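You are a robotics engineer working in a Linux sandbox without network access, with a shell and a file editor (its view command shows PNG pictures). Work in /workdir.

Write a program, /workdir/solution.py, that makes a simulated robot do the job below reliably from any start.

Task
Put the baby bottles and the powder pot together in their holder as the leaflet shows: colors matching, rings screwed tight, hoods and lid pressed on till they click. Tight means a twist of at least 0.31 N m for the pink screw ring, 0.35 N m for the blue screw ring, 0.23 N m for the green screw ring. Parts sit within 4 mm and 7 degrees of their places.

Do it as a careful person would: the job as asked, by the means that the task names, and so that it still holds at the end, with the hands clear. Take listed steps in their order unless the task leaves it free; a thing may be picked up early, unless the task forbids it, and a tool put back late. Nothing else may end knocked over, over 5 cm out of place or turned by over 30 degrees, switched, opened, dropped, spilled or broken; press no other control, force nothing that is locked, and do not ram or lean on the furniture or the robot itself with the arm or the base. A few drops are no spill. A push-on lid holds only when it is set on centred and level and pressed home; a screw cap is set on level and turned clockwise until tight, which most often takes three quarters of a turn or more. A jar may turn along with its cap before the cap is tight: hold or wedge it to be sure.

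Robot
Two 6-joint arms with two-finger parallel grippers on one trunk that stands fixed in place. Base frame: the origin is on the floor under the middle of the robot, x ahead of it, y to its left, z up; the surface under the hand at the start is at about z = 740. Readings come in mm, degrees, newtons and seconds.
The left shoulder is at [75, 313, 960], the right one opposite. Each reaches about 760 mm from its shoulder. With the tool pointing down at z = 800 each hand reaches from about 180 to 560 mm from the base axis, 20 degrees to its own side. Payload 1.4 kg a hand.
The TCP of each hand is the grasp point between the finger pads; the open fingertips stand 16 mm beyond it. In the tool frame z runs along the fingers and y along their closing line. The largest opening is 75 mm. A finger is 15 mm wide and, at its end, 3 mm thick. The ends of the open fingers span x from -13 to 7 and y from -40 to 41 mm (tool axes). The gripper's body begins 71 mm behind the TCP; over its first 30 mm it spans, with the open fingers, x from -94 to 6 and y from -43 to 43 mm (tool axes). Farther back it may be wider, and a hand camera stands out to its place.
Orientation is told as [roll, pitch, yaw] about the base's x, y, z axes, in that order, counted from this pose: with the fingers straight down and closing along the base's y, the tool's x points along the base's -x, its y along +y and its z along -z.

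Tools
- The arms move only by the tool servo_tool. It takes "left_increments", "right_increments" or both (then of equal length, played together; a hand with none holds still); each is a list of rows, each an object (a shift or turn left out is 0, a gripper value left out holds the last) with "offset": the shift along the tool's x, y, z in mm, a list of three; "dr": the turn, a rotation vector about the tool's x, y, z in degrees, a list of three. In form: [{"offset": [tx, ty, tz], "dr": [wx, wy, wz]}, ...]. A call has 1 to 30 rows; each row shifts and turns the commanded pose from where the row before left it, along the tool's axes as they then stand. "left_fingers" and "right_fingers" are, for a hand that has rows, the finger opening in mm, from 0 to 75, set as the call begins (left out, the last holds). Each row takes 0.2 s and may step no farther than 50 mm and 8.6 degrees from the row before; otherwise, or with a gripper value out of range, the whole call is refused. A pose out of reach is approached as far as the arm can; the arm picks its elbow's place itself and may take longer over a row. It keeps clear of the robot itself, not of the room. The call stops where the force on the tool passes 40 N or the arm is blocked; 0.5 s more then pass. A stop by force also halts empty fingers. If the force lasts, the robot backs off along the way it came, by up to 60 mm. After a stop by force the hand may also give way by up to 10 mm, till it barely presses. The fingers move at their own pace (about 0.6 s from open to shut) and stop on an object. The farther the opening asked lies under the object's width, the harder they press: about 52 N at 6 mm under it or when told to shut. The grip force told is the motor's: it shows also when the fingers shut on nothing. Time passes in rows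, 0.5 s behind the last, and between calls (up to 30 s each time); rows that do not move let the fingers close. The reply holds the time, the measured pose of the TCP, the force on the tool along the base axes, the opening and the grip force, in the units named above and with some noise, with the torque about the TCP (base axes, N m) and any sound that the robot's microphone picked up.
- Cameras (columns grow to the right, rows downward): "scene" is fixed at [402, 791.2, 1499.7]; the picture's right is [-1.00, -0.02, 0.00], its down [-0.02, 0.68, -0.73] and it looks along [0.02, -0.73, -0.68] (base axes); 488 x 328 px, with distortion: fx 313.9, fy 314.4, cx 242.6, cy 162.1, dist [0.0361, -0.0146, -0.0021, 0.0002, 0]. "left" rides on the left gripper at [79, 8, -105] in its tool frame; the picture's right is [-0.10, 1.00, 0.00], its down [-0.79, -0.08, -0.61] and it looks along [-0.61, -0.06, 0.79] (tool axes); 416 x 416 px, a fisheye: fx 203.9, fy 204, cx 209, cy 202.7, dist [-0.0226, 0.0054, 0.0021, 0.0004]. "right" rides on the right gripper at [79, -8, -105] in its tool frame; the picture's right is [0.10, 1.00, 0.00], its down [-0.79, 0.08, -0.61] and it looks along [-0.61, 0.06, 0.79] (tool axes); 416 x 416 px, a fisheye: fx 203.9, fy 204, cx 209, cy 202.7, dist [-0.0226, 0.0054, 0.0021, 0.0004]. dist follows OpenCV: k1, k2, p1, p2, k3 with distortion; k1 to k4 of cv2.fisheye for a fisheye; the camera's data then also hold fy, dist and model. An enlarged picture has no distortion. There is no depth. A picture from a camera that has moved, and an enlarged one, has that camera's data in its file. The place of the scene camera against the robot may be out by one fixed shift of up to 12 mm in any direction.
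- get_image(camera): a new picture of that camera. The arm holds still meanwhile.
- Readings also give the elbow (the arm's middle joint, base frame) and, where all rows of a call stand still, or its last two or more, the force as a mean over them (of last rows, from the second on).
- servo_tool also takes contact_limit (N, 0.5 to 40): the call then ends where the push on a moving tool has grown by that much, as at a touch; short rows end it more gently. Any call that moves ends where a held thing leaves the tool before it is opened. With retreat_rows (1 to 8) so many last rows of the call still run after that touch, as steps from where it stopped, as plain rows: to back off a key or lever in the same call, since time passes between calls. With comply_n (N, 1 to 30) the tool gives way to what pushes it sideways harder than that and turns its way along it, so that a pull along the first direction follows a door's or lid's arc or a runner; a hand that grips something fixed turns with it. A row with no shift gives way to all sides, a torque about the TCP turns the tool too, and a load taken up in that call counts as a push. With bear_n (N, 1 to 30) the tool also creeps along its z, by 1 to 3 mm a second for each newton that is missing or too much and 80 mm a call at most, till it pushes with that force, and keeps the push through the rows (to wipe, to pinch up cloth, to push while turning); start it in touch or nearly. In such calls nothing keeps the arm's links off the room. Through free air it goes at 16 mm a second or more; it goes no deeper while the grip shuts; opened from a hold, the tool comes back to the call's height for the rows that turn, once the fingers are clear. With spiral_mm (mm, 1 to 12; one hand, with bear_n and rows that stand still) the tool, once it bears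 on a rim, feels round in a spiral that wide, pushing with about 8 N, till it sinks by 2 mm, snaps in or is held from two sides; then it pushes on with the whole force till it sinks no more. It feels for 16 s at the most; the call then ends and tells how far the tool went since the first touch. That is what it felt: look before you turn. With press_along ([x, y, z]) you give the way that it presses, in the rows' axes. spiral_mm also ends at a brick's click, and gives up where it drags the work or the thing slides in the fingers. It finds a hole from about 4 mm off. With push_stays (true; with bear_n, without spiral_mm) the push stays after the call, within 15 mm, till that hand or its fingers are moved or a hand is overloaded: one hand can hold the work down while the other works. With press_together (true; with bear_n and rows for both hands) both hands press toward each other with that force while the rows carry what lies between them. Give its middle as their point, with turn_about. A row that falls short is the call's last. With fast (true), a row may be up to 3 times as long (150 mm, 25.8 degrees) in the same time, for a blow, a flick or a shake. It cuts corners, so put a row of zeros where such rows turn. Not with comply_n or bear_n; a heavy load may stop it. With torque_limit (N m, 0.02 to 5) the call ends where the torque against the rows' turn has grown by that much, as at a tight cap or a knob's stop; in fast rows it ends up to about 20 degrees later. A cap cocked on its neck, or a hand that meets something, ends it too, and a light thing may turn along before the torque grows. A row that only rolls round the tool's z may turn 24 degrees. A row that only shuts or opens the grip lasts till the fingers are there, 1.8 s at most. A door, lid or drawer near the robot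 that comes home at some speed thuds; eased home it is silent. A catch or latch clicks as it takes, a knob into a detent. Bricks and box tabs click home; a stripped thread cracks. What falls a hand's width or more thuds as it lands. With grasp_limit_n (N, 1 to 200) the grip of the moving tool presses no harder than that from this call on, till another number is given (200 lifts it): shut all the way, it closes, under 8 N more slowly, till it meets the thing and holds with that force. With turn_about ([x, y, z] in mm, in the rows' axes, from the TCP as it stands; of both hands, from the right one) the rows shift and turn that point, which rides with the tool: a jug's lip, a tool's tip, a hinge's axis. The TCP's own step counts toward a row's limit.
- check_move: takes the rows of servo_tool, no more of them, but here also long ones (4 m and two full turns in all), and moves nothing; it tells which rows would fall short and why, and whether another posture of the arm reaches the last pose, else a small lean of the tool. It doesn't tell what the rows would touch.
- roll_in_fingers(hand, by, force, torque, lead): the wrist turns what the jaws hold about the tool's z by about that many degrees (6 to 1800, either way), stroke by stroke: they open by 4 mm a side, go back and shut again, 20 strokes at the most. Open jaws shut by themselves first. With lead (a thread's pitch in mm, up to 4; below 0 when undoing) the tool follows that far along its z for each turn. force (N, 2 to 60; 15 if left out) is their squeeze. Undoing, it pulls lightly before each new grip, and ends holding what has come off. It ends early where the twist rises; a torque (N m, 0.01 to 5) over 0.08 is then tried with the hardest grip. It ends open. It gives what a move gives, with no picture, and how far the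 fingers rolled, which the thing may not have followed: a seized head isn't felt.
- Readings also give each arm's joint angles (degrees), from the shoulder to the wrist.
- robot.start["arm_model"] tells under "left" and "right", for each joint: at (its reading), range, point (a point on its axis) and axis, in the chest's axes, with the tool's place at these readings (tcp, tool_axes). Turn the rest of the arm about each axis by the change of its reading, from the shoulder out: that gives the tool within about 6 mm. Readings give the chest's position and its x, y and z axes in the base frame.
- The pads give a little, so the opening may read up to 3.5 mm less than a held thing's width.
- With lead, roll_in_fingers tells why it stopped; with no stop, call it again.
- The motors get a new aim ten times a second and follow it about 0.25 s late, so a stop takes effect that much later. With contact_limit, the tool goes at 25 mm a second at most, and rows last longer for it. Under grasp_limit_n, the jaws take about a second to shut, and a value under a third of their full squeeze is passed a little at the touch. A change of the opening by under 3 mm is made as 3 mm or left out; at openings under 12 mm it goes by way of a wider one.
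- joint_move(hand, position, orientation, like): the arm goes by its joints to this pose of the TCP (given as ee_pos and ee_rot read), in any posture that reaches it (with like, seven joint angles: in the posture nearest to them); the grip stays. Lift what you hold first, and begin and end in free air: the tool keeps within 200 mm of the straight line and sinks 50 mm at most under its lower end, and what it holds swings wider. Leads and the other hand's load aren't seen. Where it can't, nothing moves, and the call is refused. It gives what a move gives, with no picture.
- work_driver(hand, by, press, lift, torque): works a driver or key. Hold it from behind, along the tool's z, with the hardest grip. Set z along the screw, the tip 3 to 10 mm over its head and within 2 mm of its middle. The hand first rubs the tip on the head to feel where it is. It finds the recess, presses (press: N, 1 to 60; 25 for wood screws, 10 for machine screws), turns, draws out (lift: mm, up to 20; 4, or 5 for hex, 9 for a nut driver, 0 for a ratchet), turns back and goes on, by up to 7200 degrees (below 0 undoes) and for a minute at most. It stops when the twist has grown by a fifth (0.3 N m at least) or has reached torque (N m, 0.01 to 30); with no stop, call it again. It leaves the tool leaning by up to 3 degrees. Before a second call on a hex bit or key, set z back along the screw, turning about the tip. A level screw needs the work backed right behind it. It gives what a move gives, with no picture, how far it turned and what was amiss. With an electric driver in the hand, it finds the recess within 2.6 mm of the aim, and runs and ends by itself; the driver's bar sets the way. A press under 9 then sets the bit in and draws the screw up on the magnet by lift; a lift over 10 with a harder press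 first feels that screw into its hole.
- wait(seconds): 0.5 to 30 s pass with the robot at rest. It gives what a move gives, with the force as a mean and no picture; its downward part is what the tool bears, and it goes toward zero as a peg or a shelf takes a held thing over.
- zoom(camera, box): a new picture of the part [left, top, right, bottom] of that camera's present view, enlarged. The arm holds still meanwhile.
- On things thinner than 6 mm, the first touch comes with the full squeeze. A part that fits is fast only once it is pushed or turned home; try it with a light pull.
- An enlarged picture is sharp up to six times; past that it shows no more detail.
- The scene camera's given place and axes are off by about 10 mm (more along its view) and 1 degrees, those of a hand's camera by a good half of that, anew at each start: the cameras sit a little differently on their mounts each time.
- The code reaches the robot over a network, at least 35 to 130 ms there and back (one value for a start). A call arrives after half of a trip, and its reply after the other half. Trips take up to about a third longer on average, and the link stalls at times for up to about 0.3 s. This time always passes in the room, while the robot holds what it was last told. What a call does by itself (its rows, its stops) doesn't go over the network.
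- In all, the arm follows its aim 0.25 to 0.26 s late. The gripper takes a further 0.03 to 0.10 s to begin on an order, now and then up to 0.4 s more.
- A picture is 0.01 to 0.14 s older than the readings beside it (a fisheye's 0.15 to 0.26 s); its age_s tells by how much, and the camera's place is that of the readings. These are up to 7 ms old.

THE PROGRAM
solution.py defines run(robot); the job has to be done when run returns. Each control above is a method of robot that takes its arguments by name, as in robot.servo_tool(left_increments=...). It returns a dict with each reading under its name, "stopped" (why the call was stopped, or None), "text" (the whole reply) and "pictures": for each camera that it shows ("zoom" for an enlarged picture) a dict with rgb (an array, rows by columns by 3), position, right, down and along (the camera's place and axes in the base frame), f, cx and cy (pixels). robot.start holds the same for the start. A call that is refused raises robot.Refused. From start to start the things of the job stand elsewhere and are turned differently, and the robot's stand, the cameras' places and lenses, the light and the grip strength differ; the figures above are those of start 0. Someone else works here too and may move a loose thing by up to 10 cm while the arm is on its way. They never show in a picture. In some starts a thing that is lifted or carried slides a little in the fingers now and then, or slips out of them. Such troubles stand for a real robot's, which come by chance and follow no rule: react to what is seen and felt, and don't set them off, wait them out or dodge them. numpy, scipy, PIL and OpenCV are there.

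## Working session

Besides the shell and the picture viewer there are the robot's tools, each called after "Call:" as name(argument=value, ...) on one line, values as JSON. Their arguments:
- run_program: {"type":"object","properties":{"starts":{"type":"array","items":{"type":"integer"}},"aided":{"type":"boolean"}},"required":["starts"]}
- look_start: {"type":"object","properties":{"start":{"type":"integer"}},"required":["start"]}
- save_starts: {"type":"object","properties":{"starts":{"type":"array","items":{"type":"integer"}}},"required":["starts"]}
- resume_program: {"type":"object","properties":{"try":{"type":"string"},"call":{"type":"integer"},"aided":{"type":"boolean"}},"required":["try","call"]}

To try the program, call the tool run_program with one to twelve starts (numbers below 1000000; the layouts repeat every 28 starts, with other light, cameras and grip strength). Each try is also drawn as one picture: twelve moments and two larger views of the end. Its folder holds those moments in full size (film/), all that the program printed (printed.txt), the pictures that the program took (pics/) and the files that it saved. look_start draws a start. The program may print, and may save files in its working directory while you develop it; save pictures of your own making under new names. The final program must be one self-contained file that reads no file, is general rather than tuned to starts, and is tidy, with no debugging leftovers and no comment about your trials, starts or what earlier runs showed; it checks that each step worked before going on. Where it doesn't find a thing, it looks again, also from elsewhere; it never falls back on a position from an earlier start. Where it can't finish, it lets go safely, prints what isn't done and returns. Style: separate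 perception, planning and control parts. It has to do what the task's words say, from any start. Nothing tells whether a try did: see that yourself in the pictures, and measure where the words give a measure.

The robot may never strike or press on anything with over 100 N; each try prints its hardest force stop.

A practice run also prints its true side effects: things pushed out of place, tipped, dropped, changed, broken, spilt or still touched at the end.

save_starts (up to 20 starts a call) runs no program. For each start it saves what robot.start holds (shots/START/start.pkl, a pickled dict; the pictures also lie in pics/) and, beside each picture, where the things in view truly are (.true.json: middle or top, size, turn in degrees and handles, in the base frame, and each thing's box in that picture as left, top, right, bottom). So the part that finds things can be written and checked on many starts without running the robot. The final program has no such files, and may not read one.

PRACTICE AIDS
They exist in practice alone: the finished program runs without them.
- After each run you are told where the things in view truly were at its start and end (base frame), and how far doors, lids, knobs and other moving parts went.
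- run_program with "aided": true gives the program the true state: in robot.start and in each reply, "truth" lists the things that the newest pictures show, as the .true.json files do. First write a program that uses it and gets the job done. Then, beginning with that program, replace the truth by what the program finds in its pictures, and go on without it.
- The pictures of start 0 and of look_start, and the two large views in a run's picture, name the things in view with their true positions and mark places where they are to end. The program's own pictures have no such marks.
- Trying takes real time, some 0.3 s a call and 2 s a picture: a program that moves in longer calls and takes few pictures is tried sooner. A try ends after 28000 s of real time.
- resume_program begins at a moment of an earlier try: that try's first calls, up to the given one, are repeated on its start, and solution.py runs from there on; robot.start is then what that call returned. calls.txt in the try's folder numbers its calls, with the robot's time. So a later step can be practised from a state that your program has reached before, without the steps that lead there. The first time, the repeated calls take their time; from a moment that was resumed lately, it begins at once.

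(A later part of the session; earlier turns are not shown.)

```bash
cd /workdir; cat src/c_vision.py src/d_calibration.py
```

```text
# =============================================================================
# Perception: pictures, colours and the fitting of shapes
# =============================================================================

# Hue and its tolerance, and the saturations between which a colour sets in. They are measured in
# log-chroma about grey, after the table's wood has been brought to its usual tint.
WOOD_TINT = np.array([0.19, -0.30])
COLOURS = {"pink": (12, 32, 0.15, 0.32), "blue": (138, 20, 0.2, 0.4), "teal": (183, 18, 0.2, 0.42),
           "green": (234, 26, 0.17, 0.38), "yellow": (281, 14, 0.5, 0.8), "amber": (296, 14, 0.46, 0.62)}


def log_chroma(rgb):
    logs = np.log(rgb + 4.0)
    return np.stack([logs[..., 0] - logs[..., 1], logs[..., 2] - logs[..., 1]], -1)


def sample(image, pixels):
    pixels = np.asarray(pixels, np.float32)
    rows = pixels.reshape(len(pixels), -1, 2)
    values = cv2.remap(image, rows[..., 0], rows[..., 1], cv2.INTER_LINEAR, borderMode=cv2.BORDER_REPLICATE)
    return values.reshape(pixels.shape[:-1] + image.shape[2:])


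class Lens:
    def __init__(self, data):
        self.focal = np.array([data["f"], data.get("fy", data["f"])], float)
        self.middle = np.array([data["cx"], data["cy"]], float)
        self.fisheye = data.get("model") == "fisheye"
        self.dist = np.array(data["dist"][:4], float) if self.fisheye else np.zeros(4)
        self.size = np.array(data["rgb"].shape[1::-1], float)

    def bent(self, angle):
        return angle * (1 + np.polyval(self.dist[::-1], angle ** 2) * angle ** 2)

    def project(self, v):
        if self.fisheye:
            plane = unit(v[..., :2]) * self.bent(np.arctan2(length(v[..., :2]), v[..., 2]))[..., None]
        else:
            plane = v[..., :2] / np.maximum(v[..., 2:], 1e-3)
        return plane * self.focal + self.middle

    def rays(self, pixels):
        plane = (np.asarray(pixels, float) - self.middle) / self.focal
        if not self.fisheye:
            return unit(np.concatenate([plane, np.ones_like(plane[..., :1])], -1))
        angle = seen = length(plane)[..., None]
        for _ in range(4):
            angle = angle + seen - self.bent(angle)
        return np.concatenate([unit(plane) * np.sin(angle), np.cos(angle)], -1)

    def covers(self, pixels, margin=3.0):
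        inside = np.all((pixels >= margin) & (pixels <= self.size - 1 - margin), -1)
        return inside & (length(pixels - self.middle) < 222 - margin) if self.fisheye else inside


class Picture:
    """A hand camera's picture with its lens, its colour maps and the arm's state when it was taken."""

    def __init__(self, data, arm):
        self.lens, self.tint = Lens(data), arm.tint
        self.model, self.q, self.slack = arm.model, arm.q, arm.slack
        self.rgb = cv2.GaussianBlur(data["rgb"].astype(np.float32), (0, 0), 0.7)
        self.gripper = gripper_blocks(arm.opening)
        self.maps = {}
        self.locate()

    def locate(self):
        self.tool = self.model.tool(self.q, self.slack)
        self.camera = self.tool @ self.model.mount
        self.eye = self.camera[:3, 3]

    def pixel_size(self, point):
        return length(point - self.eye) / self.lens.focal[0]

    def pixels(self, points):
        return self.lens.project(apply(inverse(self.camera), points))

    def rays(self, pixels):
        return self.lens.rays(pixels) @ self.camera[:3, :3].T

    def on_level(self, pixels, z):
        rays = self.rays(pixels)
        return self.eye + rays * ((z - self.eye[2]) / np.minimum(rays[..., 2:], -1e-3))

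    def colour(self, name):
        """How much each pixel looks like the colour, from 0 to 1."""
        if name not in self.maps:
            chroma = log_chroma(self.rgb) - self.tint + WOOD_TINT
            strength, light = length(chroma), self.rgb.max(-1)
            if name == "wood":
                match = ramp(length(chroma - WOOD_TINT), 0.15, 0.08)
            elif name == "cream":
                match = ramp(length(chroma - 0.4 * WOOD_TINT), 0.17, 0.08) * ramp(light, 55, 75)
            elif name == "white":
                match = ramp(strength, 0.22, 0.12) * ramp(light, 65, 90)
            else:
                hue, spread, low, high = COLOURS[name]
                match = ramp(np.abs(wrap(heading(chroma) - hue)), 1.4 * spread, 0.7 * spread)
                match = match * ramp(strength, low, high) * ramp(light, 25, 45)
            self.maps[name] = match.astype(np.float32)
        return self.maps[name]

    def hidden(self, points, others=()):
        """Which points lie behind the gripper or behind one of the given parts."""
        covered = np.zeros(len(points), bool)
        rays = unit(points - self.eye)
        for body, place in [(block, self.tool) for block in self.gripper] + [(p.shape, p.pose) for p in others]:
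            local = inverse(place)
            eye = apply(local, self.eye)
            near = ~covered & (length(np.cross(rays @ place[:3, :3], body.middle - eye)) < body.span)
            if near.any():
                covered[near] = body.hit(eye, apply(local, points[near]) - eye)[0] < 0.997
        return covered

    def grid(self, step):
        columns, rows = (np.arange(step / 2 - 0.5, size, step) for size in self.lens.size)
        return np.stack(np.meshgrid(columns, rows), -1)

    def open_view(self, parts=()):
        """A mask of the pixels that show neither the gripper nor one of the parts."""
        pixels = self.grid(4)
        blocked = self.hidden(self.eye + 900.0 * self.rays(pixels.reshape(-1, 2))).reshape(pixels.shape[:2])
        blocked = ndimage.binary_dilation(blocked | ~self.lens.covers(pixels)).astype(np.uint8)
        blocked = cv2.resize(blocked, self.rgb.shape[1::-1], interpolation=cv2.INTER_NEAREST)
        for part in parts:
            if self.sees(part.centre, -30):
                hull = cv2.convexHull(np.round(self.pixels(part.skin)).astype(np.int32))
                cv2.fillConvexPoly(blocked, hull, 1)
                cv2.polylines(blocked, [hull], True, 1, int(8 / self.pixel_size(part.centre)) + 1)
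        return blocked == 0

    def sees(self, point, margin=3.0):
        return (point - self.eye) @ self.camera[:3, 2] > 10 and self.lens.covers(self.pixels(point), margin)


@dataclass
class Outline:
    """Edge points of a part as a picture should show them."""
    points: np.ndarray
    pixels: np.ndarray
    normals: np.ndarray
    coloured: np.ndarray
    share: float


@dataclass
class Fit:
    """The motion that lays parts on a picture, how well their edges then agree and how much of them shows."""
    motion: np.ndarray
    quality: float = 0.0
    share: float = 0.0


def outline(picture, part, others=()):
    """The visible edges; the normal of a colour edge points away from the colour."""
    shape, eye = part.shape, apply(inverse(part.pose), picture.eye)
    points, tangents = shape.edges(eye, max(2.5 * picture.pixel_size(part.centre), 1.6))
    world = apply(part.pose, points)
    pixels = picture.pixels(world)
    normals = unit(picture.pixels(apply(part.pose, points + 0.1 * tangents)) - pixels)[:, ::-1] * [1, -1]
    sight = points - eye
    reach, _ = shape.hit(eye, sight * (1 - 1.0 / length(sight))[:, None])
    paint, face = [], []
    for sign in (-1, 1):
        t, segment = shape.hit(eye, picture.rays(pixels + 1.6 * sign * normals) @ part.pose[:3, :3])
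        paint.append(np.isfinite(t) & shape.painted[segment])
        face.append(np.where(np.isfinite(t), segment, -1))
    normals[paint[1] & ~paint[0]] *= -1
    own = (reach > 1) & (face[0] != face[1])
    shown = own & picture.lens.covers(pixels)
    shown[shown] = ~picture.hidden(world[shown], others)
    return Outline(world[shown], pixels[shown], normals[shown], (paint[0] != paint[1])[shown],
                   shown.sum() / max(own.sum(), 1))


def best_shift(picture, edges, reach):
    """The shift in the picture that best lays the colour edges of (part, outline) pairs on the colours' borders."""
    step = max(1.0, reach / 14)
    line = np.arange(-reach, reach + 0.01, step)
    shifts = np.stack(np.meshgrid(line, line), -1).reshape(-1, 1, 2)
    pick = slice(None, None, sum(edge.coloured.sum() for _, edge in edges) // 100 + 1)
    scores = []
    for part, edge in edges:
        if edge.coloured.any():
            pixels, gap = edge.pixels[edge.coloured][pick], max(1.5, step) * edge.normals[edge.coloured][pick]
            match = picture.colour(part.colour)
            scores.append(sample(match, shifts + pixels - gap) - sample(match, shifts + pixels + gap))
    return shifts[np.argmax(np.hstack(scores).mean(1) - 0.05 * length(shifts[:, 0]) / reach), 0]


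def find_edges(picture, colour, edge, reach):
    """For each model point: how far along its normal the picture's edge lies, and how clear it is."""
    offsets = np.arange(-np.ceil(reach) - 2.5, np.ceil(reach) + 2.6, 0.5)
    line = edge.pixels[:, None] + offsets[:, None] * edge.normals[:, None]
    rgb, match = sample(picture.rgb, line), sample(picture.colour(colour), line)
    change = length(rgb[:, 6:-4] - rgb[:, 4:-6]) / (rgb.mean((1, 2))[:, None] + 15)
    border = np.clip(match[:, :-10] - match[:, 10:], 0, 1)
    offsets = offsets[5:-5]
    gate = np.where(edge.coloured[:, None], 0.15 + border, 1.0)
    score = np.sqrt(change) * gate * np.exp(-0.5 * (offsets / (1.2 * reach)) ** 2)
    score[:, 1:-1] *= (change[:, 1:-1] >= change[:, :-2]) & (change[:, 1:-1] >= change[:, 2:])
    best = score[:, 1:-1].argmax(1) + 1
    rows = np.arange(len(best))
    before, peak, after = (change[rows, best + k] for k in (-1, 0, 1))
    fine = np.clip(0.5 * (before - after) / np.minimum(before - 2 * peak + after, -1e-6), -1, 1)
    clear = ramp(peak, 0.015, 0.06) * (score[rows, best] > 0)
    trust = np.where(edge.coloured, 0.2 + 0.8 * ramp(border[rows, best], 0, 0.5), 0.5)
    return offsets[best] + 0.5 * fine, clear * trust


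def fit_parts(picture, parts, search, spread, tilt=0.0, others=(), axes=np.eye(3), pivot=None):
    """Fits parts, as one rigid body, to the picture's edges, from a guess that is off by up to search mm.

    spread and tilt tell how far the body may shift along each of the axes and turn about them, at the pivot.
    """
    doubts = (np.maximum(np.broadcast_to(v, 3), 1e-3) for v in (spread, tilt))
    prior = block_diag(*(axes @ np.diag(doubt ** -2.0) @ axes.T for doubt in doubts))
    pivot = np.mean([part.centre for part in parts], 0) if pivot is None else pivot
    pixel = picture.pixel_size(pivot)
    state = np.zeros(6)

    def motion():
        return shifted(turned(pose(), turn(state[3:]), pivot), state[:3])

    def visible_edges():
        now = [part.at(motion() @ part.pose) for part in parts]
        edges = [(part, outline(picture, part, [*others, *(p for p in now if p is not part)])) for part in now]
        return [(part, edge) for part, edge in edges if len(edge.points)]

    edges = visible_edges()
    if search > 2.5 * pixel and sum(edge.coloured.sum() for _, edge in edges) >= 8:
        wanted = picture.rays(picture.pixels(pivot) + best_shift(picture, edges, search / pixel))
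        across = (np.eye(3) - np.outer(wanted, wanted)) / 0.05
        state[:3] = np.linalg.solve(across + prior[:3, :3], across @ (picture.eye - pivot))
    for reach in np.geomspace(max(3.0, min(search, 3.5) / pixel), 2.0, 5):
        edges = visible_edges()
        if sum(len(edge.points) for _, edge in edges) < 12:
            return Fit(pose())
        found = [find_edges(picture, part.colour, edge, reach) for part, edge in edges]
        offset, clear = (np.concatenate(column) for column in zip(*found))
        points, pixels, normals, coloured = (np.concatenate([getattr(edge, key) for _, edge in edges])
                                             for key in ("points", "pixels", "normals", "coloured"))
        slope = np.stack([np.sum((picture.pixels(points + 0.1 * a) - pixels) * normals, 1) / 0.1
                          for a in np.eye(3)], 1)
        slope, step = np.c_[slope, np.radians(1.0) * np.cross(points - pivot - state[:3], slope)], np.zeros(6)
        for width in (reach, 0.6 * reach, 0.4 * reach, 0.4 * reach):
            miss = offset - slope @ step
            weight = clear / (1 + (miss / width) ** 2) ** 2 * min(1.0, 60.0 / len(clear)) / 0.5 ** 2
            normal = slope.T @ (weight[:, None] * slope)
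            step = np.linalg.solve(normal + prior, slope.T @ (weight * offset) - prior @ state)
        state += step
    close = np.abs(offset - slope @ step) < max(0.8, 0.4 / pixel)
    judged = coloured if coloured.sum() >= 8 else np.ones(len(close), bool)
    return Fit(motion(), float(np.mean((clear * close)[judged])), max(edge.share for _, edge in edges))


def overlap(picture, part, others=()):
    """How well the colour fills the part's painted faces, and only those, from 0 to 1."""
    shape = part.shape
    corners = picture.pixels(apply(part.pose, box([-shape.radius, shape.radius], [-shape.radius, shape.radius],
                                                  [0, shape.height])))
    lines = np.linspace(corners.min(0) - 2, corners.max(0) + 2, 40 if shape.height > 90 else 26)
    pixels = np.stack(np.meshgrid(*lines.T), -1).reshape(-1, 2)
    rays = picture.rays(pixels)
    t, segment = shape.hit(apply(inverse(part.pose), picture.eye), rays @ part.pose[:3, :3])
    on = np.isfinite(t)
    points = picture.eye + rays * np.where(on, t - 0.5, length(part.centre - picture.eye) + 60)[:, None]
    shown = picture.lens.covers(pixels) & ~picture.hidden(points, others)
    painted = on & shape.painted[segment]
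    if (painted & shown).sum() < 6:
        return 0.0
    match = sample(picture.colour(part.colour), pixels[:, None])[:, 0] * shown
    stray = match[~painted] * np.where(on[~painted], 0.3, 1.0)
    return float(match[painted].sum() / ((painted & shown).sum() + stray.sum()))


# =============================================================================
# Perception: where the hands and their cameras truly are
# =============================================================================

def camera_pose(data):
    u, _, v = np.linalg.svd(np.c_[data["right"], data["down"], data["along"]])
    return pose(data["position"], u @ v)


def wood_tint(pictures):
    """The table's colour in log-chroma, which stands in for a grey card."""
    rgb = np.vstack([cv2.GaussianBlur(p.astype(np.float32), (0, 0), 1).reshape(-1, 3) for p in pictures])
    chroma = log_chroma(rgb)
    warm = (np.abs(chroma[:, 0] - 0.27) < 0.19) & (np.abs(chroma[:, 1] + 0.42) < 0.28) & (rgb.mean(1) > 70)
    return np.median(chroma[warm], 0) if warm.sum() > 500 else WOOD_TINT


def fit_mount(nominal, shots):
    """The camera's pose on the tool, from pictures of the empty fingers given as (data, opening)."""
    points, tangents = (np.vstack(v) for v in zip(*(along(edge, 1.5) for edge in FINGER_EDGES)))
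    tangents = np.vstack([tangents, tangents * [-1, 1, -1]])
    views = [(Lens(data), cv2.GaussianBlur(data["rgb"].max(-1).astype(np.float32), (0, 0), 0.6),
              finger_points(points, opening)) for data, opening in shots]

    def mount(x):
        return pose(nominal[:3, 3] + x[:3], turn(x[3:]) @ nominal[:3, :3])

    def seen(x, lens, edge):
        pixels = lens.project(apply(inverse(mount(x)), edge))
        ahead = lens.project(apply(inverse(mount(x)), edge + 0.1 * tangents))
        return pixels, unit(ahead - pixels)[:, ::-1] * [1, -1]

    def contrast(x):
        lens, light, edge = views[0]
        pixels, normals = seen(x, lens, edge)
        inside, outside = (sample(light, (pixels + k * normals)[:, None]) + 10 for k in (-3, 3))
        return np.mean(np.log(outside / inside))

    shifts = box(np.arange(-14, 15, 2.0), np.arange(-14, 15, 2.0), np.arange(-15, 16, 5.0))
    x = max((np.r_[nominal[:3, :3] @ shift, 0, 0, 0] for shift in shifts), key=contrast)
    for reach in (8, 6, 4, 3, 3):
        found = []
        for lens, light, edge in views:
            pixels, normals = seen(x, lens, edge)
            offsets = np.arange(-reach - 1, reach + 1.01, 0.25)
            line = sample(light, pixels[:, None] + offsets[:, None] * normals[:, None])
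            rise = line[:, 8:] - line[:, :-8]
            best, rows = rise.argmax(1), np.arange(len(edge))
            weight = ramp(rise[rows, best], 12, 35) * (line[rows, np.maximum(best - 2, 0)] < 85) * lens.covers(pixels)
            found.append((pixels + offsets[best + 4][:, None] * normals, normals, weight / 0.7))

        def misfit(v):
            misses = [np.sum((seen(v, lens, edge)[0] - at) * normals, 1) * weight
                      for (lens, _, edge), (at, normals, weight) in zip(views, found)]
            return np.concatenate(misses + [v / [5, 5, 5, 0.4, 0.4, 0.4]])

        x = least_squares(misfit, x, loss="soft_l1").x
    return mount(x)


class ArmModel:
    """Turns joint readings into the tool's true pose and back.

    The errors are, in turn: joint offsets, joint sag per N m, the base's shift and lean, the tool's shift and lean.
    """
    USUAL = np.array([0, 0, 0, 0, 0, 0, 0, 0.03, 0, 0.3, 0, 0, 0, 0, 0, 0, 0, 0, 0, 0, 0, 0, 0, 0], float)
    SPREAD = np.array([0.7, 0.8, 1.2, 2.2, 2.2, 2.2, 0.01, 0.04, 0.15, 0.4, 0.5, 0.01,
                       10, 8, 5, 0.2, 0.4, 0.01, 1, 1, 2, 0.3, 0.3, 0.3])
    PLAY = np.array([0.16, 0.045, 0.025, 0.05, 0.06, 0.06])

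    def __init__(self, hand, mount):
        self.hand, self.mount = hand, mount
        self.errors = self.USUAL.copy()

    def joint_error(self, q, slack):
        return self.errors[:6] + self.errors[6:12] * gravity_load(self.hand, q) - self.PLAY * slack

    def ends(self):
        base = turned(pose(), turn(self.errors[15:18]), arm_base(self.hand))
        return shifted(base, self.errors[12:15]), pose(self.errors[18:21], turn(self.errors[21:24]))

    def tool(self, q, slack=0.0):
        base, tip = self.ends()
        return base @ forward(self.hand, q + self.joint_error(q, slack)) @ tip

    def joints(self, tool, slack=0.0):
        base, tip = self.ends()
        q = inverse_kinematics(self.hand, inverse(base) @ tool @ inverse(tip))
        return q - self.joint_error(q - self.errors[:6], slack)
```

```bash
cd /workdir; cat src/h_control.py /tmp/e_search_old.py; cat dev/lib.py dev/build.sh exp/e6.py
```

```text
# =============================================================================
# Control
# =============================================================================

def read_pose(reply, hand):
    rotation = Rotation.from_euler("xyz", reply[hand + "_ee_rot"], degrees=True).as_matrix()
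    return pose(reply[hand + "_ee_pos"], rotation @ DOWN)


def read_joints(reply, hand):
    """The joint angles, sharpened by the finer reading of the TCP."""
    q = np.delete(np.array(reply[hand + "_joint angles"], float), 2)
    told, reckoned = read_pose(reply, hand), forward(hand, q)
    miss = np.r_[told[:3, 3] - reckoned[:3, 3], turn_vector(told[:3, :3] @ reckoned[:3, :3].T)]
    weight = 1 / np.array([0.1, 0.1, 0.1, 0.07, 0.07, 0.07])
    slope = weight[:, None] * jacobian(hand, q)
    return q + np.linalg.solve(slope.T @ slope + np.eye(6) / 0.06 ** 2, slope.T @ (weight * miss))


def rows_between(poses):
    steps = inverse(poses[:-1]) @ poses[1:]
    return [{"offset": step[:3, 3].tolist(), "dr": turn_vector(step[:3, :3]).tolist()} for step in steps]


class Arm:
    """One arm with its readings. Friction makes each joint trail its command, which is made up for here."""

    def __init__(self, body, hand):
        self.body, self.hand = body, hand
        reply = body.reply
        self.command = read_pose(reply, hand)
        self.model = ArmModel(hand, inverse(self.command) @ camera_pose(reply["pictures"][hand]))
        self.tint = wood_tint([reply["pictures"][hand]["rgb"]])
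        self.q = read_joints(reply, hand)
        self.slack = np.zeros(6)
        self.trail = np.array([0.25, 0.7, 0.4, 0.55, 0.45, 0.5])
        self.droop = np.zeros(6)

    @property
    def tool(self):
        return self.model.tool(self.q, self.slack)

    @property
    def opening(self):
        return self.body.reply[self.hand + "_gripper_width"]

    @property
    def aim(self):
        """The joint angles that the motors are now told to hold."""
        q = inverse_kinematics(self.hand, self.command)
        return np.where(np.isnan(q), self.q, q)

    def commands(self, path):
        """Commanded poses that lead the joints through the path, and the way that each joint last moves."""
        ways, way, turning = [], np.zeros(6), self.q.copy()
        for q in path:
            moved = (np.abs(q - turning) > 0.12) | ((q - turning) * way > 0)
            way = np.where(moved, np.sign(q - turning), way)
            turning = np.where(moved, q, turning)
            ways.append(way)
        aims = np.clip(path + self.droop + self.trail * np.array(ways), JOINT_MIN, JOINT_MAX)
        return forward(self.hand, aims), way

    def note(self, reply, way=None):
        q = read_joints(reply, self.hand)
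        self.slack = np.clip(self.slack + (q - self.q) / 0.3, -1, 1)
        if way is not None:
            self.slack = np.where(way != 0, way, self.slack)
        self.q = q

    def learn(self, way):
        surprise = np.clip(self.aim - self.q - self.droop - self.trail * way, -0.8, 0.8) * (way != 0)
        self.droop += 0.15 * surprise
        self.trail = np.clip(self.trail + 0.15 * surprise * way, 0.1, 1.3)


class Body:
    """The robot's controls, with the state of both arms kept up to date."""

    def __init__(self, robot):
        self.robot, self.reply = robot, robot.start
        self.arms = {hand: Arm(self, hand) for hand in SIDE}

    def call(self, control, ways=None, **arguments):
        reply = getattr(self.robot, control)(**arguments)
        if "left_ee_pos" in reply:
            self.reply = reply
            for hand, arm in self.arms.items():
                arm.note(reply, (ways or {}).get(hand))
        return reply

    def play(self, commands, ways=None, **options):
        """Plays lists of commanded poses, one list for each moving hand; tells why it stopped, if it did."""
        count = max(len(poses) for poses in commands.values())
        for first in range(0, count, 30):
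            for hand, poses in commands.items():
                arm = self.arms[hand]
                part = poses[np.minimum(np.arange(first, min(first + 30, count)), len(poses) - 1)]
                options[hand + "_increments"] = rows_between(np.concatenate([arm.command[None], part]))
                arm.command = part[-1]
            stopped = self.call("servo_tool", ways, **options)["stopped"]
            if stopped:
                for hand in commands:
                    self.arms[hand].command = read_pose(self.reply, hand)
                return stopped
        return None

    def move(self, routes, speed=36.0, **options):
        """Moves each hand through its list of joint angles, easing in and out."""
        commands, ways = {}, {}
        for hand, route in routes.items():
            arm = self.arms[hand]
            commands[hand], ways[hand] = arm.commands(paced(hand, np.vstack([arm.q, route]), speed))
        stopped = self.play(commands, ways, **options)
        if not stopped:
            for hand in routes:
                self.arms[hand].learn(ways[hand])
        return stopped


def paced(hand, route, speed):
    """Joint angles along a route, one set for each row of at most speed mm."""
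    knots = np.linspace(0, len(route) - 1, 24 * (len(route) - 1) + 1)
    fine = np.stack([np.interp(knots, np.arange(len(route)), column) for column in route.T], 1)
    poses = forward(hand, fine)
    steps = inverse(poses[:-1]) @ poses[1:]
    cost = np.maximum(length(steps[:, :3, 3]), 6.0 * length(turn_vector(steps[:, :3, :3])))
    done = np.r_[0, np.cumsum(cost + 1e-6)]
    count = int(np.ceil(done[-1] / speed))
    count += min(count - 1, 2)
    pace = np.minimum(np.minimum(np.arange(1, count + 1), np.arange(count, 0, -1)), 3.0)
    marks = np.cumsum(pace) / pace.sum() * done[-1]
    return np.stack([np.interp(marks, done, column) for column in fine.T], 1)


# =============================================================================
# Perception: finding the parts
# =============================================================================

BOTTLE_COLOURS = ("pink", "blue", "green")
KIT = ([("well", colour) for colour in WELL_ORDER]
       + [(kind, colour) for kind in ("bottle", "ring", "hood") for colour in BOTTLE_COLOURS]
       + [("pot", "cream"), ("lid", "yellow")] + 3 * [("vent", "teal"), ("teat", "amber")])

# The ways in which a part may rest: the tilt of its axis and the height of its origin over the table.
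USUAL_RESTS = {"well": [(0, PLATE)], "vent": [(81, 3.6), (0, 10)]}


@dataclass(eq=False)
class Part:
    kind: str
    colour: str
    pose: np.ndarray
    score: float = 0.0

    @property
    def shape(self):
        return SHAPES[self.kind]

    @property
    def centre(self):
        return apply(self.pose, self.shape.centre)

    @property
    def axis(self):
        return self.pose[:3, 2]

    @property
    def name(self):
        return f"{self.colour} {self.kind}"


@dataclass
class Sighting:
    picture: Picture
    kind: str
    colour: str
    seen: np.ndarray
    score: float

    @property
    def part(self):
        return Part(self.kind, self.colour, self.picture.camera @ self.seen, self.score)


def silhouette(picture, shape, place, others=(), count=26):
    """Pixels in and around a shape, which of them should bear its colour, and which lie on it at all."""
    middle = apply(place, shape.height / 2 * Z)
    corners = picture.pixels(apply(place, box([-shape.radius, shape.radius], [-shape.radius, shape.radius],
                                              [0, shape.height])))
    low, high = corners.min(0) - 2, corners.max(0) + 2
    pixels = np.stack(np.meshgrid(*np.linspace(low, high, count).T), -1).reshape(-1, 2)
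    rays = picture.rays(pixels)
    t, segment = shape.hit(apply(inverse(place), picture.eye), rays @ place[:3, :3])
    on = np.isfinite(t)
    points = picture.eye + rays * np.where(on, t - 0.5, length(middle - picture.eye))[:, None]
    shown = picture.lens.covers(pixels) & ~picture.hidden(points, others)
    return pixels[shown], (on & shape.painted[segment])[shown], on[shown]


def overlap(picture, shape, colour, place, others=()):
    """How well the colour fills the shape's painted faces, and only those, from 0 to 1."""
    pixels, painted, on = silhouette(picture, shape, place, others, 40 if shape.height > 90 else 26)
    if painted.sum() < 6:
        return 0.0
    match = sample(picture.colour(colour), pixels[:, None])[:, 0]
    stray = match[~painted] * np.where(on[~painted], 0.3, 1.0)
    return float(match[painted].sum() / (painted.sum() + stray.sum()))


def blobs(picture, colour):
    """Middle and area in mm2 of each patch of a colour that may be a thing on the table."""
    mask = (picture.colour(colour) > 0.5).astype(np.uint8)
    _, _, stats, middles = cv2.connectedComponentsWithStats(mask)
    for middle, count in zip(middles[1:], stats[1:, cv2.CC_STAT_AREA]):
        spot = picture.on_level(middle, TABLE + 30)
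        if count >= 12 and 100 < spot[0] < 1000 and abs(spot[1]) < 950:
            yield middle, count * picture.pixel_size(spot) ** 2


def resting_guesses(picture, shape, middle, rests):
    """Poses in which the shape would put its colour at the given pixel."""
    for tilt, height in rests:
        for azimuth in range(0, 360, 15) if 0 < tilt < 180 else [0]:
            rest = pose((TABLE + height) * Z, about(2, azimuth) @ about(1, tilt))
            mark = apply(rest, shape.mark)
            spot = picture.on_level(middle, mark[2])
            bulge = 0.0 if shape.painted.all() or 0 < tilt < 180 else 0.75 * shape.radius
            yield shifted(rest, spot - mark + bulge * unit(flat(spot - picture.eye)))


def judge(picture, kind, colour, guess, search, others=(), loose=6.0):
    """Fits a part near a guess and scores the fit."""
    shape = SHAPES[kind]
    lying = abs(guess[2, 2]) < 0.9
    fit = fit_shape(picture, shape, colour, guess, search, (30, 30, loose), 8.0 * lying, others)
    score = np.sqrt(fit.quality * overlap(picture, shape, colour, fit.pose, others)) * ramp(fit.share, 0.3, 0.7)
    return Sighting(picture, kind, colour, inverse(picture.camera) @ fit.pose, float(score))


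def detect(picture, wanted, rests=USUAL_RESTS):
    """All that looks like one of the wanted (kind, colour) pairs."""
    found = []
    for colour in sorted({colour for _, colour in wanted}):
        for middle, area in blobs(picture, colour):
            for kind in sorted({kind for kind, own in wanted if own == colour}):
                shape = SHAPES[kind]
                if not 0.2 * shape.patch < area < 2.6 * shape.patch:
                    continue
                guesses = resting_guesses(picture, shape, middle, rests.get(kind, [(0, 0)]))
                rough, guess = max(((overlap(picture, shape, colour, g), g) for g in guesses), key=lambda v: v[0])
                if rough > 0.12:
                    found.append(judge(picture, kind, colour, guess, 14.0))
    return [sighting for sighting in found if sighting.score > 0.3]


def calibrate(models, tracks):
    """Adjusts the arm models so that all sightings of each part agree; tracks holds a list for each part."""
    sightings = [(index, sighting) for index, track in enumerate(tracks) for sighting in track]
    owner = np.array([index for index, _ in sightings])
    hands = np.array([s.picture.model.hand for _, s in sightings])
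    q, slack = (np.array([getattr(s.picture, key) for _, s in sightings]) for key in ("q", "slack"))
    seen = np.array([apply(s.seen, SHAPES[s.kind].centre) for _, s in sightings])
    distance = length(seen)[:, None]
    doubt = np.array([[2.0 if s.kind in ("teat", "vent", "well") else 1.0] for _, s in sightings])
    spots = np.array([np.median([s.part.centre for s in track], 0) for track in tracks])
    kinds = [track[0].kind for track in tracks]
    levels = np.array([TABLE + SHAPES[kind].centre[2] + PLATE * (kind == "well") for kind in kinds])
    loose = np.array([100.0 if kind == "vent" else 0.5 for kind in kinds])
    size = len(ArmModel.USUAL)

    def misfit(x):
        cameras, terms = np.zeros((len(seen), 4, 4)), []
        for k, model in enumerate(models):
            own = hands == model.hand
            terms.append(x[k * size:(k + 1) * size])
            model.errors = model.USUAL + model.SPREAD * terms[-1]
            cameras[own] = model.tool(q[own], slack[own]) @ model.mount
        centres = spots + x[len(models) * size:].reshape(-1, 3)
        expected = rotated(np.swapaxes(cameras[:, :3, :3], 1, 2), centres[owner] - cameras[:, :3, 3])
        across = (unit(expected) - unit(seen)) * distance / (0.5 + 0.0015 * distance) / np.sqrt(doubt)
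        deep = (length(expected)[:, None] / distance - 1) / (0.025 * doubt ** 2)
        return np.concatenate([across.ravel(), deep.ravel(), (centres[:, 2] - levels) / loose] + terms)

    x = np.concatenate([(m.errors - m.USUAL) / m.SPREAD for m in models] + [np.zeros(spots.size)])
    for loss, scale in (("soft_l1", 3.0), ("cauchy", 2.5)):
        x = least_squares(misfit, x, loss=loss, f_scale=scale, max_nfev=25, ftol=1e-4).x
    misses = misfit(x)[:seen.size]
    return float(np.median(np.abs(misses)))


def gather(sightings, wanted, radius, taken=()):
    """The best supported place for each wanted part, as lists of sightings; no two share a place."""
    centres = np.array([s.part.centre for s in sightings]).reshape(-1, 3)
    groups = []
    for seed, centre in zip(sightings, centres):
        best = {}
        for other, near in zip(sightings, length((centres - centre)[:, :2]) < radius):
            rival = best.get(id(other.picture))
            if near and (other.kind, other.colour) == (seed.kind, seed.colour) and (not rival or other.score > rival.score):
                best[id(other.picture)] = other
        groups.append(list(best.values()))
    groups.sort(key=lambda group: -sum(s.score ** 3 for s in group))
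    tracks, missing, taken = [], list(wanted), list(taken)
    for group in groups:
        centre = np.median([s.part.centre for s in group], 0)
        if (group[0].kind, group[0].colour) in missing and all(length(flat(centre - t)) > 28 for t in taken):
            missing.remove((group[0].kind, group[0].colour))
            tracks.append(group)
            taken.append(centre)
    return tracks


def merged(track):
    """One part out of its sightings."""
    parts = [sighting.part for sighting in track]
    weights = np.array([s.score ** 4 / length(s.seen[:3, 3]) ** 2 for s in track])
    axes = np.array([part.axis for part in parts])
    leader = max(axes, key=lambda axis: weights[angle_between(axes, axis) < 20].sum())
    weights = weights * (angle_between(axes, leader) < 20)
    axis = unit(weights @ axes) if leader[2] < 0.9 else Z
    centre = weights @ np.array([part.centre for part in parts]) / weights.sum()
    place = pose(centre - parts[0].shape.centre[2] * axis, align(Z, axis))
    return Part(parts[0].kind, parts[0].colour, place, max(part.score for part in parts))


def neighbours(parts, part, reach=170.0):
    return [(other.shape, other.pose) for other in parts
            if other is not part and length(flat(other.centre - part.centre)) < reach]


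def take_stock(pictures, sightings):
    """Calibrates the arms on the survey pictures and tells where the parts are."""
    models = list({id(picture.model): picture.model for picture in pictures}.values())
    single = [item for item in KIT if KIT.count(item) == 1]
    for wanted, radius, least in ((single, 60.0, 0.55), (KIT, 20.0, 0.5)):
        tracks = gather([s for s in sightings if s.score > least], wanted, radius)
        calibrate(models, [track for track in tracks if len(track) > 1])
        for picture in pictures:
            picture.locate()
    parts = [merged(track) for track in gather(sightings, KIT, 16.0)]
    tracks = []
    for part in parts:
        near = [p for p in pictures if length(part.centre - p.eye) < 620 and p.lens.covers(p.pixels(part.centre))]
        again = [judge(p, part.kind, part.colour, part.pose, 5.0, neighbours(parts, part), 1.5) for p in near]
        tracks.append([sighting for sighting in again if sighting.score > 0.42])
    tracks = [track for track in tracks if len(track) > 1]
    misfit = calibrate(models, tracks)
    for picture in pictures:
        picture.locate()
    return [merged(track) for track in tracks], misfit, tracks
import glob,pickle,sys,json,time
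for f in sorted(glob.glob('/workdir/src/[a-y]_*.py')): exec(compile(open(f).read(),f,'exec'))
np.set_printoptions(precision=2,suppress=True,linewidth=200)
from mont import mont
from PIL import Image
def campose(d): 
    M=np.c_[d['right'],d['down'],d['along']]; u,_,v=np.linalg.svd(M); return pose(d['position'],u@v)
def tint_of(rgb):
    f=cv2.GaussianBlur(rgb.astype(np.float32),(0,0),1); c=log_chroma(f)
    m=(c[...,0]>0.08)&(c[...,0]<0.45)&(c[...,1]<-0.15)&(c[...,1]>-.7)&(f.mean(2)>70)
    return np.median(c[m],axis=0)
def truth_parts(T):
    out=[]
    for t in T:
        n=t['name']; p=np.array(t['centre']); col=n.split()[0]; p0=np.array([p[0],p[1],t['foot_top_z'][0]])
        if 'holder' in n:
            for i,c in enumerate(WELL_ORDER): out.append(('well',c,pose(p0+direction(t['yaw'])*(i-1.5)*WELL_PITCH+PLATE*Z)))
        elif 'baby' in n: out.append(('bottle',col,pose(p0)))
        elif 'ring' in n: out.append(('ring',col,pose(p0)))
        elif 'hood' in n: out.append(('hood',col,pose(p0)))
        elif 'teat' in n: out.append(('teat','amber',pose(p0)))
        elif 'pot' in n: out.append(('pot','cream',pose(p0)))
    return out
def draw(pic,items,k=2,img=None):
    im=cv2.resize(np.clip(pic.rgb,0,255).astype(np.uint8),None,fx=k,fy=k,interpolation=cv2.INTER_CUBIC) if img is None else img
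    for sh,pl,txt in items:
        e=outline(pic,SHAPES[sh] if isinstance(sh,str) else sh,pl)
        for p,c in zip(e.pixels,e.coloured):
            x,y=(p+.5)*k-.5; cv2.circle(im,(int(round(x*8)),int(round(y*8))),6,(255,0,0) if c else (0,255,255),-1,cv2.LINE_AA,3)
        if len(e.pixels): cv2.putText(im,txt,tuple((e.pixels.min(0)*k).astype(int)),0,0.4,(255,255,0))
    return im
def things(s):
    seen={}
    for c in ('scene','left','right'):
        for t in json.load(open(f'/workdir/shots/{s%28}/pics/000_{c}.true.json'))['things']:
            seen[(t['name'],tuple(t['centre']))]=t
    return list(seen.values())
def readq(r,h): return np.delete(np.array(r[h+'_joint angles'],float),2)
def readT(r,h): return pose(r[h+'_ee_pos'],Rotation.from_euler('xyz',r[h+'_ee_rot'],degrees=True).as_matrix()@DOWN)
class FakeArm: pass
def load_survey(s,run=None):
    run=run or [r for r in ('011','023','024') if glob.glob(f'/workdir/runs/{r}_start{s}/log.pkl')][0]
    L=pickle.load(open(f'/workdir/runs/{run}_start{s}/log.pkl','rb')); pics=[]; arms={}
    for h in SIDE:
        l=[x for x in L if x['h']==h]; st=l[0]
        nominal=inverse(forward(h,st['q']))@camera_pose(st['pic'])
        a=FakeArm(); a.model=ArmModel(h,fit_mount(nominal,[(x['pic'],x['w']) for x in l if x['tag']=='finger'])); a.nominal=nominal
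        a.tint=wood_tint([x['pic']['rgb'] for x in l if x['tag']=='survey']); arms[h]=a
        for x in l:
            if x['tag']=='survey' or x['tag']=='start':
                a.q,a.slack,a.opening=x['q'],x['slack'],x['w']; pics.append(Picture(x['pic'],a))
    return arms,pics
def truth_list(s):
    out=[(k,c,apply(p,SHAPES[k].centre)) for k,c,p in truth_parts(things(s))]
    for t in things(s):
        if 'vent' in t['name']: out.append(('vent','teal',np.array(t['centre'],float)))
    return out
#!/bin/bash
# usage: build.sh [extra files]
cd /workdir; cat src/[a-y]_*.py "$@" > solution.py; python3 -c "import ast;ast.parse(open('solution.py').read())" && wc -l solution.py

import pickle
np.set_printoptions(precision=2,suppress=True,linewidth=200)
# azimuth, reach of the TCP, height, lean of the wrist, roll
SURVEY=[(0,260,1000,8,0),(20,250,1000,8,70),(35,300,1015,14,0),(22,470,1025,24,-70),(15,470,1025,24,80),(0,460,1025,20,0),(-15,470,1025,24,-80),(-22,470,1025,24,70),(-35,300,1015,14,0),(-20,250,1000,8,-70)]
def spose(h,az,r,z,lean,roll):
    R=tool_rotation(az,lean)@about(2,roll); p=flat(arm_base(h))+r*direction(az)+z*Z
    return inverse_kinematics(h,pose(p,R))
def run(robot):
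    b=Body(robot); L=[]
    def keep(h,tag,pic):
        a=b.arms[h]; L.append(dict(h=h,tag=tag,pic=pic,q=a.q,slack=a.slack,w=a.opening,aim=a.aim))
    for h in SIDE: keep(h,'start',robot.start['pictures'][h])
    for i,v in enumerate(SURVEY):
        Q={h:spose(h,*v) for h in SIDE}
        st=b.move({h:[Q[h]] for h in SIDE})
        if st: print(st)
        if i==0:
            for w in (75,24):
                b.play({h:b.arms[h].command[None].repeat(3,0) for h in SIDE},left_fingers=w,right_fingers=w)
                for h in SIDE: keep(h,'finger',b.call('zoom',camera=h,box=[95,115,325,345])['pictures']['zoom'])
            b.play({h:b.arms[h].command[None].repeat(2,0) for h in SIDE},left_fingers=4,right_fingers=4)
        for h in SIDE: keep(h,'survey',b.call('get_image',camera=h)['pictures'][h]); L[-1]['goal']=Q[h]
    pickle.dump(L,open('log.pkl','wb'))
```

```bash
cd /workdir; cat exp/common.py exp/p3.py exp/p4.py; cat dev/mont.py
```

```text
import pickle,json
np.set_printoptions(precision=2,suppress=True,linewidth=200)
def things(s):
    seen={}
    for c in ('scene','left','right'):
        for t in json.load(open(f'/workdir/shots/{s%28}/pics/000_{c}.true.json'))['things']:
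            seen[(t['name'],tuple(t['centre']))]=t
    return list(seen.values())
class Exp:
    def __init__(s,robot,start):
        st=pickle.load(open(f'/workdir/shots/{start}/start.pkl','rb')); s.lens=st['pictures']
        first=robot.start; fresh=first['time']<0.01
        if not fresh: robot.start=st
        s.b=b=Body(robot); s.L=[]; s.robot=robot
        if not fresh:
            r=b.call('get_image',camera='scene')
            if 'left_ee_pos' not in r: b.call('wait',seconds=0.5)
            for h,a in b.arms.items(): a.command=read_pose(b.reply,h)
        cal,parts=pickle.load(open(f'/workdir/dev/stock{start}.pkl','rb'))
        s.parts=[Part(*p) for p in parts]; s.T=things(start)
        d=[]
        for p in s.parts:
            for t in s.T:
                if p.kind in('ring','hood') and p.colour in t['name'] and p.kind in t['name']: d.append(p.centre-t['centre'])
        s.gauge=flat(np.median(d,0)); print('gauge',s.gauge)
        for h,a in b.arms.items():
            a.model.errors,a.model.mount=cal[h]; a.model.errors[12:15]-=s.gauge
        for p in s.parts: p.pose=shifted(p.pose,-s.gauge)
    def at(s,name,near=None):
        l=[t for t in s.T if name in t['name']]
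        if near is not None: l.sort(key=lambda t:length(np.array(t['centre'][:2])-near))
        return np.array(l[0]['centre'],float)
    def show(s,h,tag):
        a=s.b.arms[h]; r=s.b.reply; T=a.tool
        print('%-10s t=%.1f'%(tag,r['time']),T[:3,3].round(1),'z',T[:3,2].round(3),'F',r.get(h+'_mean force',r[h+'_ft_force']),'M',r[h+'_ft_torque'],'w',a.opening,r[h+'_grasp_force'],(r.get('stopped') or '')[:60],{k:v for k,v in r.items() if not k.startswith(('left_','right_','chest','right joints','left joints')) and k not in('stopped','text','time','truth','pictures')})
    def line(s,h,T,speed=30,**o):
        a=s.b.arms[h]; q=a.model.joints(blend(a.tool,T,np.linspace(0,1,6)[1:]))
        assert joint_room(q).min()>-1,(q,T)
        return s.b.move({h:q},speed,**o)
    def go(s,h,T,speed=36,**o):
        a=s.b.arms[h]; q=a.model.joints(T); assert joint_room(q)>-1,(q,T)
        return s.b.move({h:[q]},speed,**o)
    def hold(s,h,n=2,**o):
        return s.b.play({h:s.b.arms[h].command[None].repeat(n,0)},**o)
    def fingers(s,h,w,n=3,**o):
        s.hold(h,n,**{h+'_fingers':w},**o)
    def nudge(s,h,point,local=np.zeros(3),tol=0.7):
        a=s.b.arms[h]
        for k in range(5):
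            now=apply(a.tool,local); e=(point-now)[:2]
            if length(e)<tol: break
            J=jacobian(h,a.q,apply(forward(h,a.q),local))[:2,3:5]
            dq=np.zeros(6); dq[3:5]=np.linalg.solve(J,e)
            way=np.sign(dq)*(np.abs(dq)>0.12)
            aim=np.where(way!=0,a.q+dq+a.droop+a.trail*way,a.aim); q0=a.q
            s.b.play({h:forward(h,aim)[None]},{h:way})
            print('    nudge',e,dq[3:5],(a.q-q0))
    def pic(s,h,tag,box=None):
        a=s.b.arms[h]
        r=s.b.call('zoom',camera=h,box=box) if box else s.b.call('get_image',camera=h)
        d=r['pictures']['zoom' if box else h]
        s.L.append(dict(h=h,tag=tag,pic=d,q=a.q,slack=a.slack,w=a.opening,truth=r.get('truth'),errors=a.model.errors,mount=a.model.mount,tint=a.tint)); pickle.dump(s.L,open('log.pkl','wb'))
        return r
    def truth(s,*names):
        r=s.b.call('get_image',camera='scene'); s.tell(r,*names)
    def tell(s,r,*names):
        T=r.get('truth') or []
        if isinstance(T,dict): T=T.get('things',T)
        for t in T:
            if any(n in t['name'] for n in names): print('     *',t['name'],t['centre'],'yaw',t['yaw'],'tilt',t['tilt'])
    def down(s,h,p,yaw=None,lean=0):
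        if yaw is None: yaw=heading(p-arm_base(h))
        return pose(p,tool_rotation(yaw,lean))
    def resync(s,h):
        a=s.b.arms[h]; r=s.b.reply; T=read_pose(r,h); q0=a.q
        r=s.b.call('joint_move',hand=h,position=r[h+'_ee_pos'],orientation=r[h+'_ee_rot'],like=r[h+'_joint angles']); a.command=T
        print('   resync',a.q-q0,r['time'])
    def pick(s,h,p,w=75,yaw=None,lean=0,grip=30,up=60,top=960):
        T=s.down(h,p,yaw,lean); a=s.b.arms[h]
        s.go(h,shifted(T,(top-p[2])*Z),**{h+'_fingers':w})
        s.line(h,shifted(T,up*Z)); s.line(h,T,15); s.nudge(h,p); s.show(h,'at')
        s.fingers(h,0,6,grasp_limit_n=grip); s.show(h,'shut')
        s.line(h,shifted(T,(top-p[2])*Z)); s.show(h,'lifted')
    def part(s,kind,colour=None,near=None):
        l=[p for p in s.parts if p.kind==kind and colour in(None,p.colour)]
        if near is not None: l.sort(key=lambda p:length(p.centre[:2]-near))
        return l[0]
    def look(s,h,p,tag,tilt=0,spread=(8,8,1),others=()):
        a=s.b.arms[h]; cam=a.tool@a.model.mount
        lens=Lens(s.lens[h]); mid=apply(p.pose,p.shape.height/2*Z); c=lens.project(apply(inverse(cam),mid))
        half=int(np.clip(204*(max(p.shape.radius,p.shape.height/2)+25)/length(mid-cam[:3,3]),45,130))
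        c=np.clip(c,half,416-half).astype(int)
        r=s.pic(h,tag,[int(c[0]-half),int(c[1]-half),int(c[0]+half),int(c[1]+half)])
        f=fit_shape(Picture(r['pictures']['zoom'],a),p.shape,p.colour,p.pose,8,spread,tilt,others)
        s.L[-1].update(kind=p.kind,colour=p.colour,guess=p.pose,fit=f.pose)
        print('   look',tag,'q %.2f'%f.quality,(apply(f.pose,p.shape.centre)).round(1),f.pose[:3,2],'moved',(apply(f.pose,p.shape.centre)-p.centre).round(1))
        return f.pose
    def yaws(e):
        T=e.b.call('get_image',camera='scene')['truth']; d={t['name']:t for t in T}
        r,b,H=d.get('blue screw ring'),d.get('blue baby bottle'),d['bottle holder']
        if r and b: print('      ring',r['centre'],r['yaw'],r['tilt'],'bottle',b['yaw'],b['tilt'],'rel',(b['yaw']-r['yaw'])%360,'holder',H['centre'],H['yaw'])
    def regrip(e,h,W,rel,grip=40):
        a=e.b.arms[h]; e.resync(h); e.fingers(h,66); yaw0=heading(W-arm_base(h))
        Ts=np.array([e.down(h,W,y) for y in np.linspace(yaw0+wrap(heading(-a.tool[:3,0])-yaw0),yaw0+rel,12)])
        e.b.move({h:a.model.joints(Ts)},48); e.fingers(h,0,5,grasp_limit_n=grip); e.show(h,'grip')
def run(robot):
    e=Exp(robot,20); h='right'; a=e.b.arms[h]
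    e.resync(h); e.line(h,shifted(a.tool,70*Z))
    ring=Part('ring','blue',pose([404,-163,849.3])); ring.pose=e.look(h,ring,'ring on',2,(5,5,3)); e.truth('blue screw')
    W=ring.pose[:3,3].copy()
    r=e.part('hood','blue'); r.pose=pose(flat(e.at('blue bottle hood'))+740*Z)
    T=e.down(h,r.pose[:3,3]+37*Z,-15); e.go(h,shifted(T,180*Z),right_fingers=72); e.line(h,shifted(T,60*Z)); r.pose=e.look(h,r,'hood')
    T=e.down(h,flat(r.pose[:3,3])+779*Z,-15); e.line(h,T,15); e.show(h,'at hood')
    e.fingers(h,0,6,grasp_limit_n=50); e.show(h,'shut'); G=inverse(a.tool)@r.pose
    e.line(h,shifted(T,180*Z)); r.pose=a.tool@G; r.pose=e.look(h,r,'hood held',4,(2,2,2)); G=inverse(a.tool)@r.pose; print(G); e.truth('blue bottle hood')
    P=e.down(h,W+(13.3+G[2,3])*Z); e.go(h,shifted(P,55*Z)); e.line(h,shifted(P,20*Z),10); e.pic(h,'hood near',[110,60,310,260])
    e.line(h,shifted(P,9*Z),5); e.show(h,'hood down'); print(apply(a.tool@G,[0,0,0])); e.truth('blue screw','blue bottle hood')
    for f in (5,10,15,20,25,30):
        r=e.hold(h,8,bear_n=f); e.show(h,'bear%d'%f); e.truth('blue bottle hood')
    e.pic(h,'hood down',[110,60,310,260])
    e.resync(h); e.fingers(h,70); e.line(h,shifted(a.tool,55*Z)); e.pic(h,'hood on',[110,60,310,260]); e.truth('blue screw','blue bottle hood')

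    # pot and lid
    H=np.array([401,-204,748.]); W=H+direction(-94)*120
    p=e.part('pot'); p.pose=pose(flat(e.at('powder pot'))+740*Z)
    T=e.down(h,p.pose[:3,3]+53*Z,0,15); e.go(h,shifted(T,120*Z),right_fingers=72); e.line(h,shifted(T,60*Z)); p.pose=e.look(h,p,'pot')
    T=e.down(h,flat(p.pose[:3,3])+793*Z,0,15); e.line(h,T,15); e.show(h,'at pot')
    e.fingers(h,0,6,grasp_limit_n=30); e.show(h,'shut'); G=inverse(a.tool)@p.pose
    e.line(h,shifted(T,150*Z)); p.pose=a.tool@G; p.pose=e.look(h,p,'pot held',4,(2,2,2)); G=inverse(a.tool)@p.pose; print(G[:3,3])
    P=e.down(h,W+53*Z,-20,15); e.go(h,shifted(P,140*Z)); e.line(h,shifted(P,40*Z)); e.pic(h,'pot over',[110,60,310,260]); e.line(h,shifted(P,1*Z),6); e.hold(h,4,bear_n=5); e.show(h,'pot down')
    e.resync(h); e.fingers(h,68); e.line(h,shifted(a.tool,55*Z)); p.pose=pose(W); p.pose=e.look(h,p,'pot in'); e.truth('pot')
    W=flat(p.pose[:3,3])+748*Z
    l=e.part('lid'); l.pose=pose(flat(l.pose[:3,3])+740*Z); print(l.pose[:3,3])
    T=e.down(h,l.pose[:3,3]+19*Z,None,12); e.line(h,shifted(a.tool,90*Z)); e.go(h,shifted(T,190*Z),right_fingers=72); e.line(h,shifted(T,60*Z)); l.pose=e.look(h,l,'lid')
    T=e.down(h,flat(l.pose[:3,3])+759*Z,None,12); e.line(h,T,15); e.show(h,'at lid')
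    e.fingers(h,0,6,grasp_limit_n=50); e.show(h,'shut'); G=inverse(a.tool)@l.pose
    e.line(h,shifted(T,190*Z)); l.pose=a.tool@G; l.pose=e.look(h,l,'lid held',4,(2,2,2)); G=inverse(a.tool)@l.pose; print(G[:3,3])
    P=e.down(h,W+(52+19)*Z,-20,12); P[:2,3]-=(apply(P,G[:3,3])-W)[:2]; e.go(h,shifted(P,130*Z)); e.line(h,shifted(P,25*Z)); e.pic(h,'lid over',[110,60,310,260]); e.line(h,shifted(P,9*Z),6); e.show(h,'lid near'); print(apply(a.tool,G[:3,3]))
    for f in (5,10,15,20,25,30):
        r=e.hold(h,8,bear_n=f,press_along=(a.tool[:3,:3].T@-Z).tolist()); e.show(h,'bear%d'%f); e.truth('lid')
    e.resync(h); e.fingers(h,68); e.line(h,shifted(a.tool,55*Z)); l.pose=pose(W+52*Z); e.look(h,l,'lid on',2,(3,3,3)); e.truth('lid','pot')
def run(robot):
    e=Exp(robot,20); h='right'; a=e.b.arms[h]; e.resync(h)
    H=np.array([334,-226,757.]); W=H+direction(-83)*(-40); W[2]=770
    T=e.down(h,W,7); e.go(h,shifted(T,120*Z),right_fingers=73); e.line(h,shifted(T,50*Z)); e.pic(h,'wells'); e.line(h,T,10); e.show(h,'at'); e.fingers(h,0,6,grasp_limit_n=60); e.show(h,'shut')
    e.line(h,shifted(T,70*Z),15); e.hold(h,3); e.show(h,'lifted'); e.truth('holder'); e.pic(h,'holder')
    T2=e.down(h,W+[70,0,0],-30); e.line(h,shifted(T2,70*Z),15); e.truth('holder'); e.line(h,shifted(T2,-2*Z),8); e.hold(h,4,bear_n=4); e.show(h,'down'); e.resync(h); e.fingers(h,73); e.line(h,shifted(T2,70*Z))
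    e.truth('holder')
    T=e.down(h,T2[:3,3],-120); e.go(h,shifted(T,90*Z)); e.line(h,T,10); e.show(h,'at'); e.fingers(h,0,6,grasp_limit_n=60); e.show(h,'shut')
    e.line(h,shifted(T,70*Z),15); e.hold(h,3); e.show(h,'lifted'); e.truth('holder'); e.pic(h,'holder')
    e.line(h,shifted(T,-2*Z),8); e.hold(h,4,bear_n=4); e.show(h,'down'); e.resync(h); e.fingers(h,73); e.line(h,shifted(T,70*Z))
import sys,pickle,numpy as np,cv2
from PIL import Image
def mont(ims,cols,out,scale=1):
    h=max(i.shape[0] for i in ims); w=max(i.shape[1] for i in ims)
    rows=(len(ims)+cols-1)//cols
    M=np.zeros((rows*h,cols*w,3),np.uint8)
    for k,i in enumerate(ims):
        M[(k//cols)*h:(k//cols)*h+i.shape[0],(k%cols)*w:(k%cols)*w+i.shape[1]]=i
    if scale!=1: M=cv2.resize(M,None,fx=scale,fy=scale,interpolation=cv2.INTER_CUBIC)
    Image.fromarray(M).save(out)
if __name__=='__main__':
    cam=sys.argv[1]; a,b=int(sys.argv[2]),int(sys.argv[3])
    ims=[]
    for s in range(a,b):
        d=pickle.load(open(f'shots/{s}/start.pkl','rb'))
        im=d['pictures'][cam]['rgb'].copy()
        cv2.putText(im,str(s),(5,20),0,0.7,(255,255,0),2)
        ims.append(im)
        print(s,im.shape,d['pictures'][cam]['position'],d['pictures'][cam]['f'],d['left_ee_pos'],d['right_ee_pos'])
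    mont(ims,4,f'view/m_{cam}_{a}.png')
```

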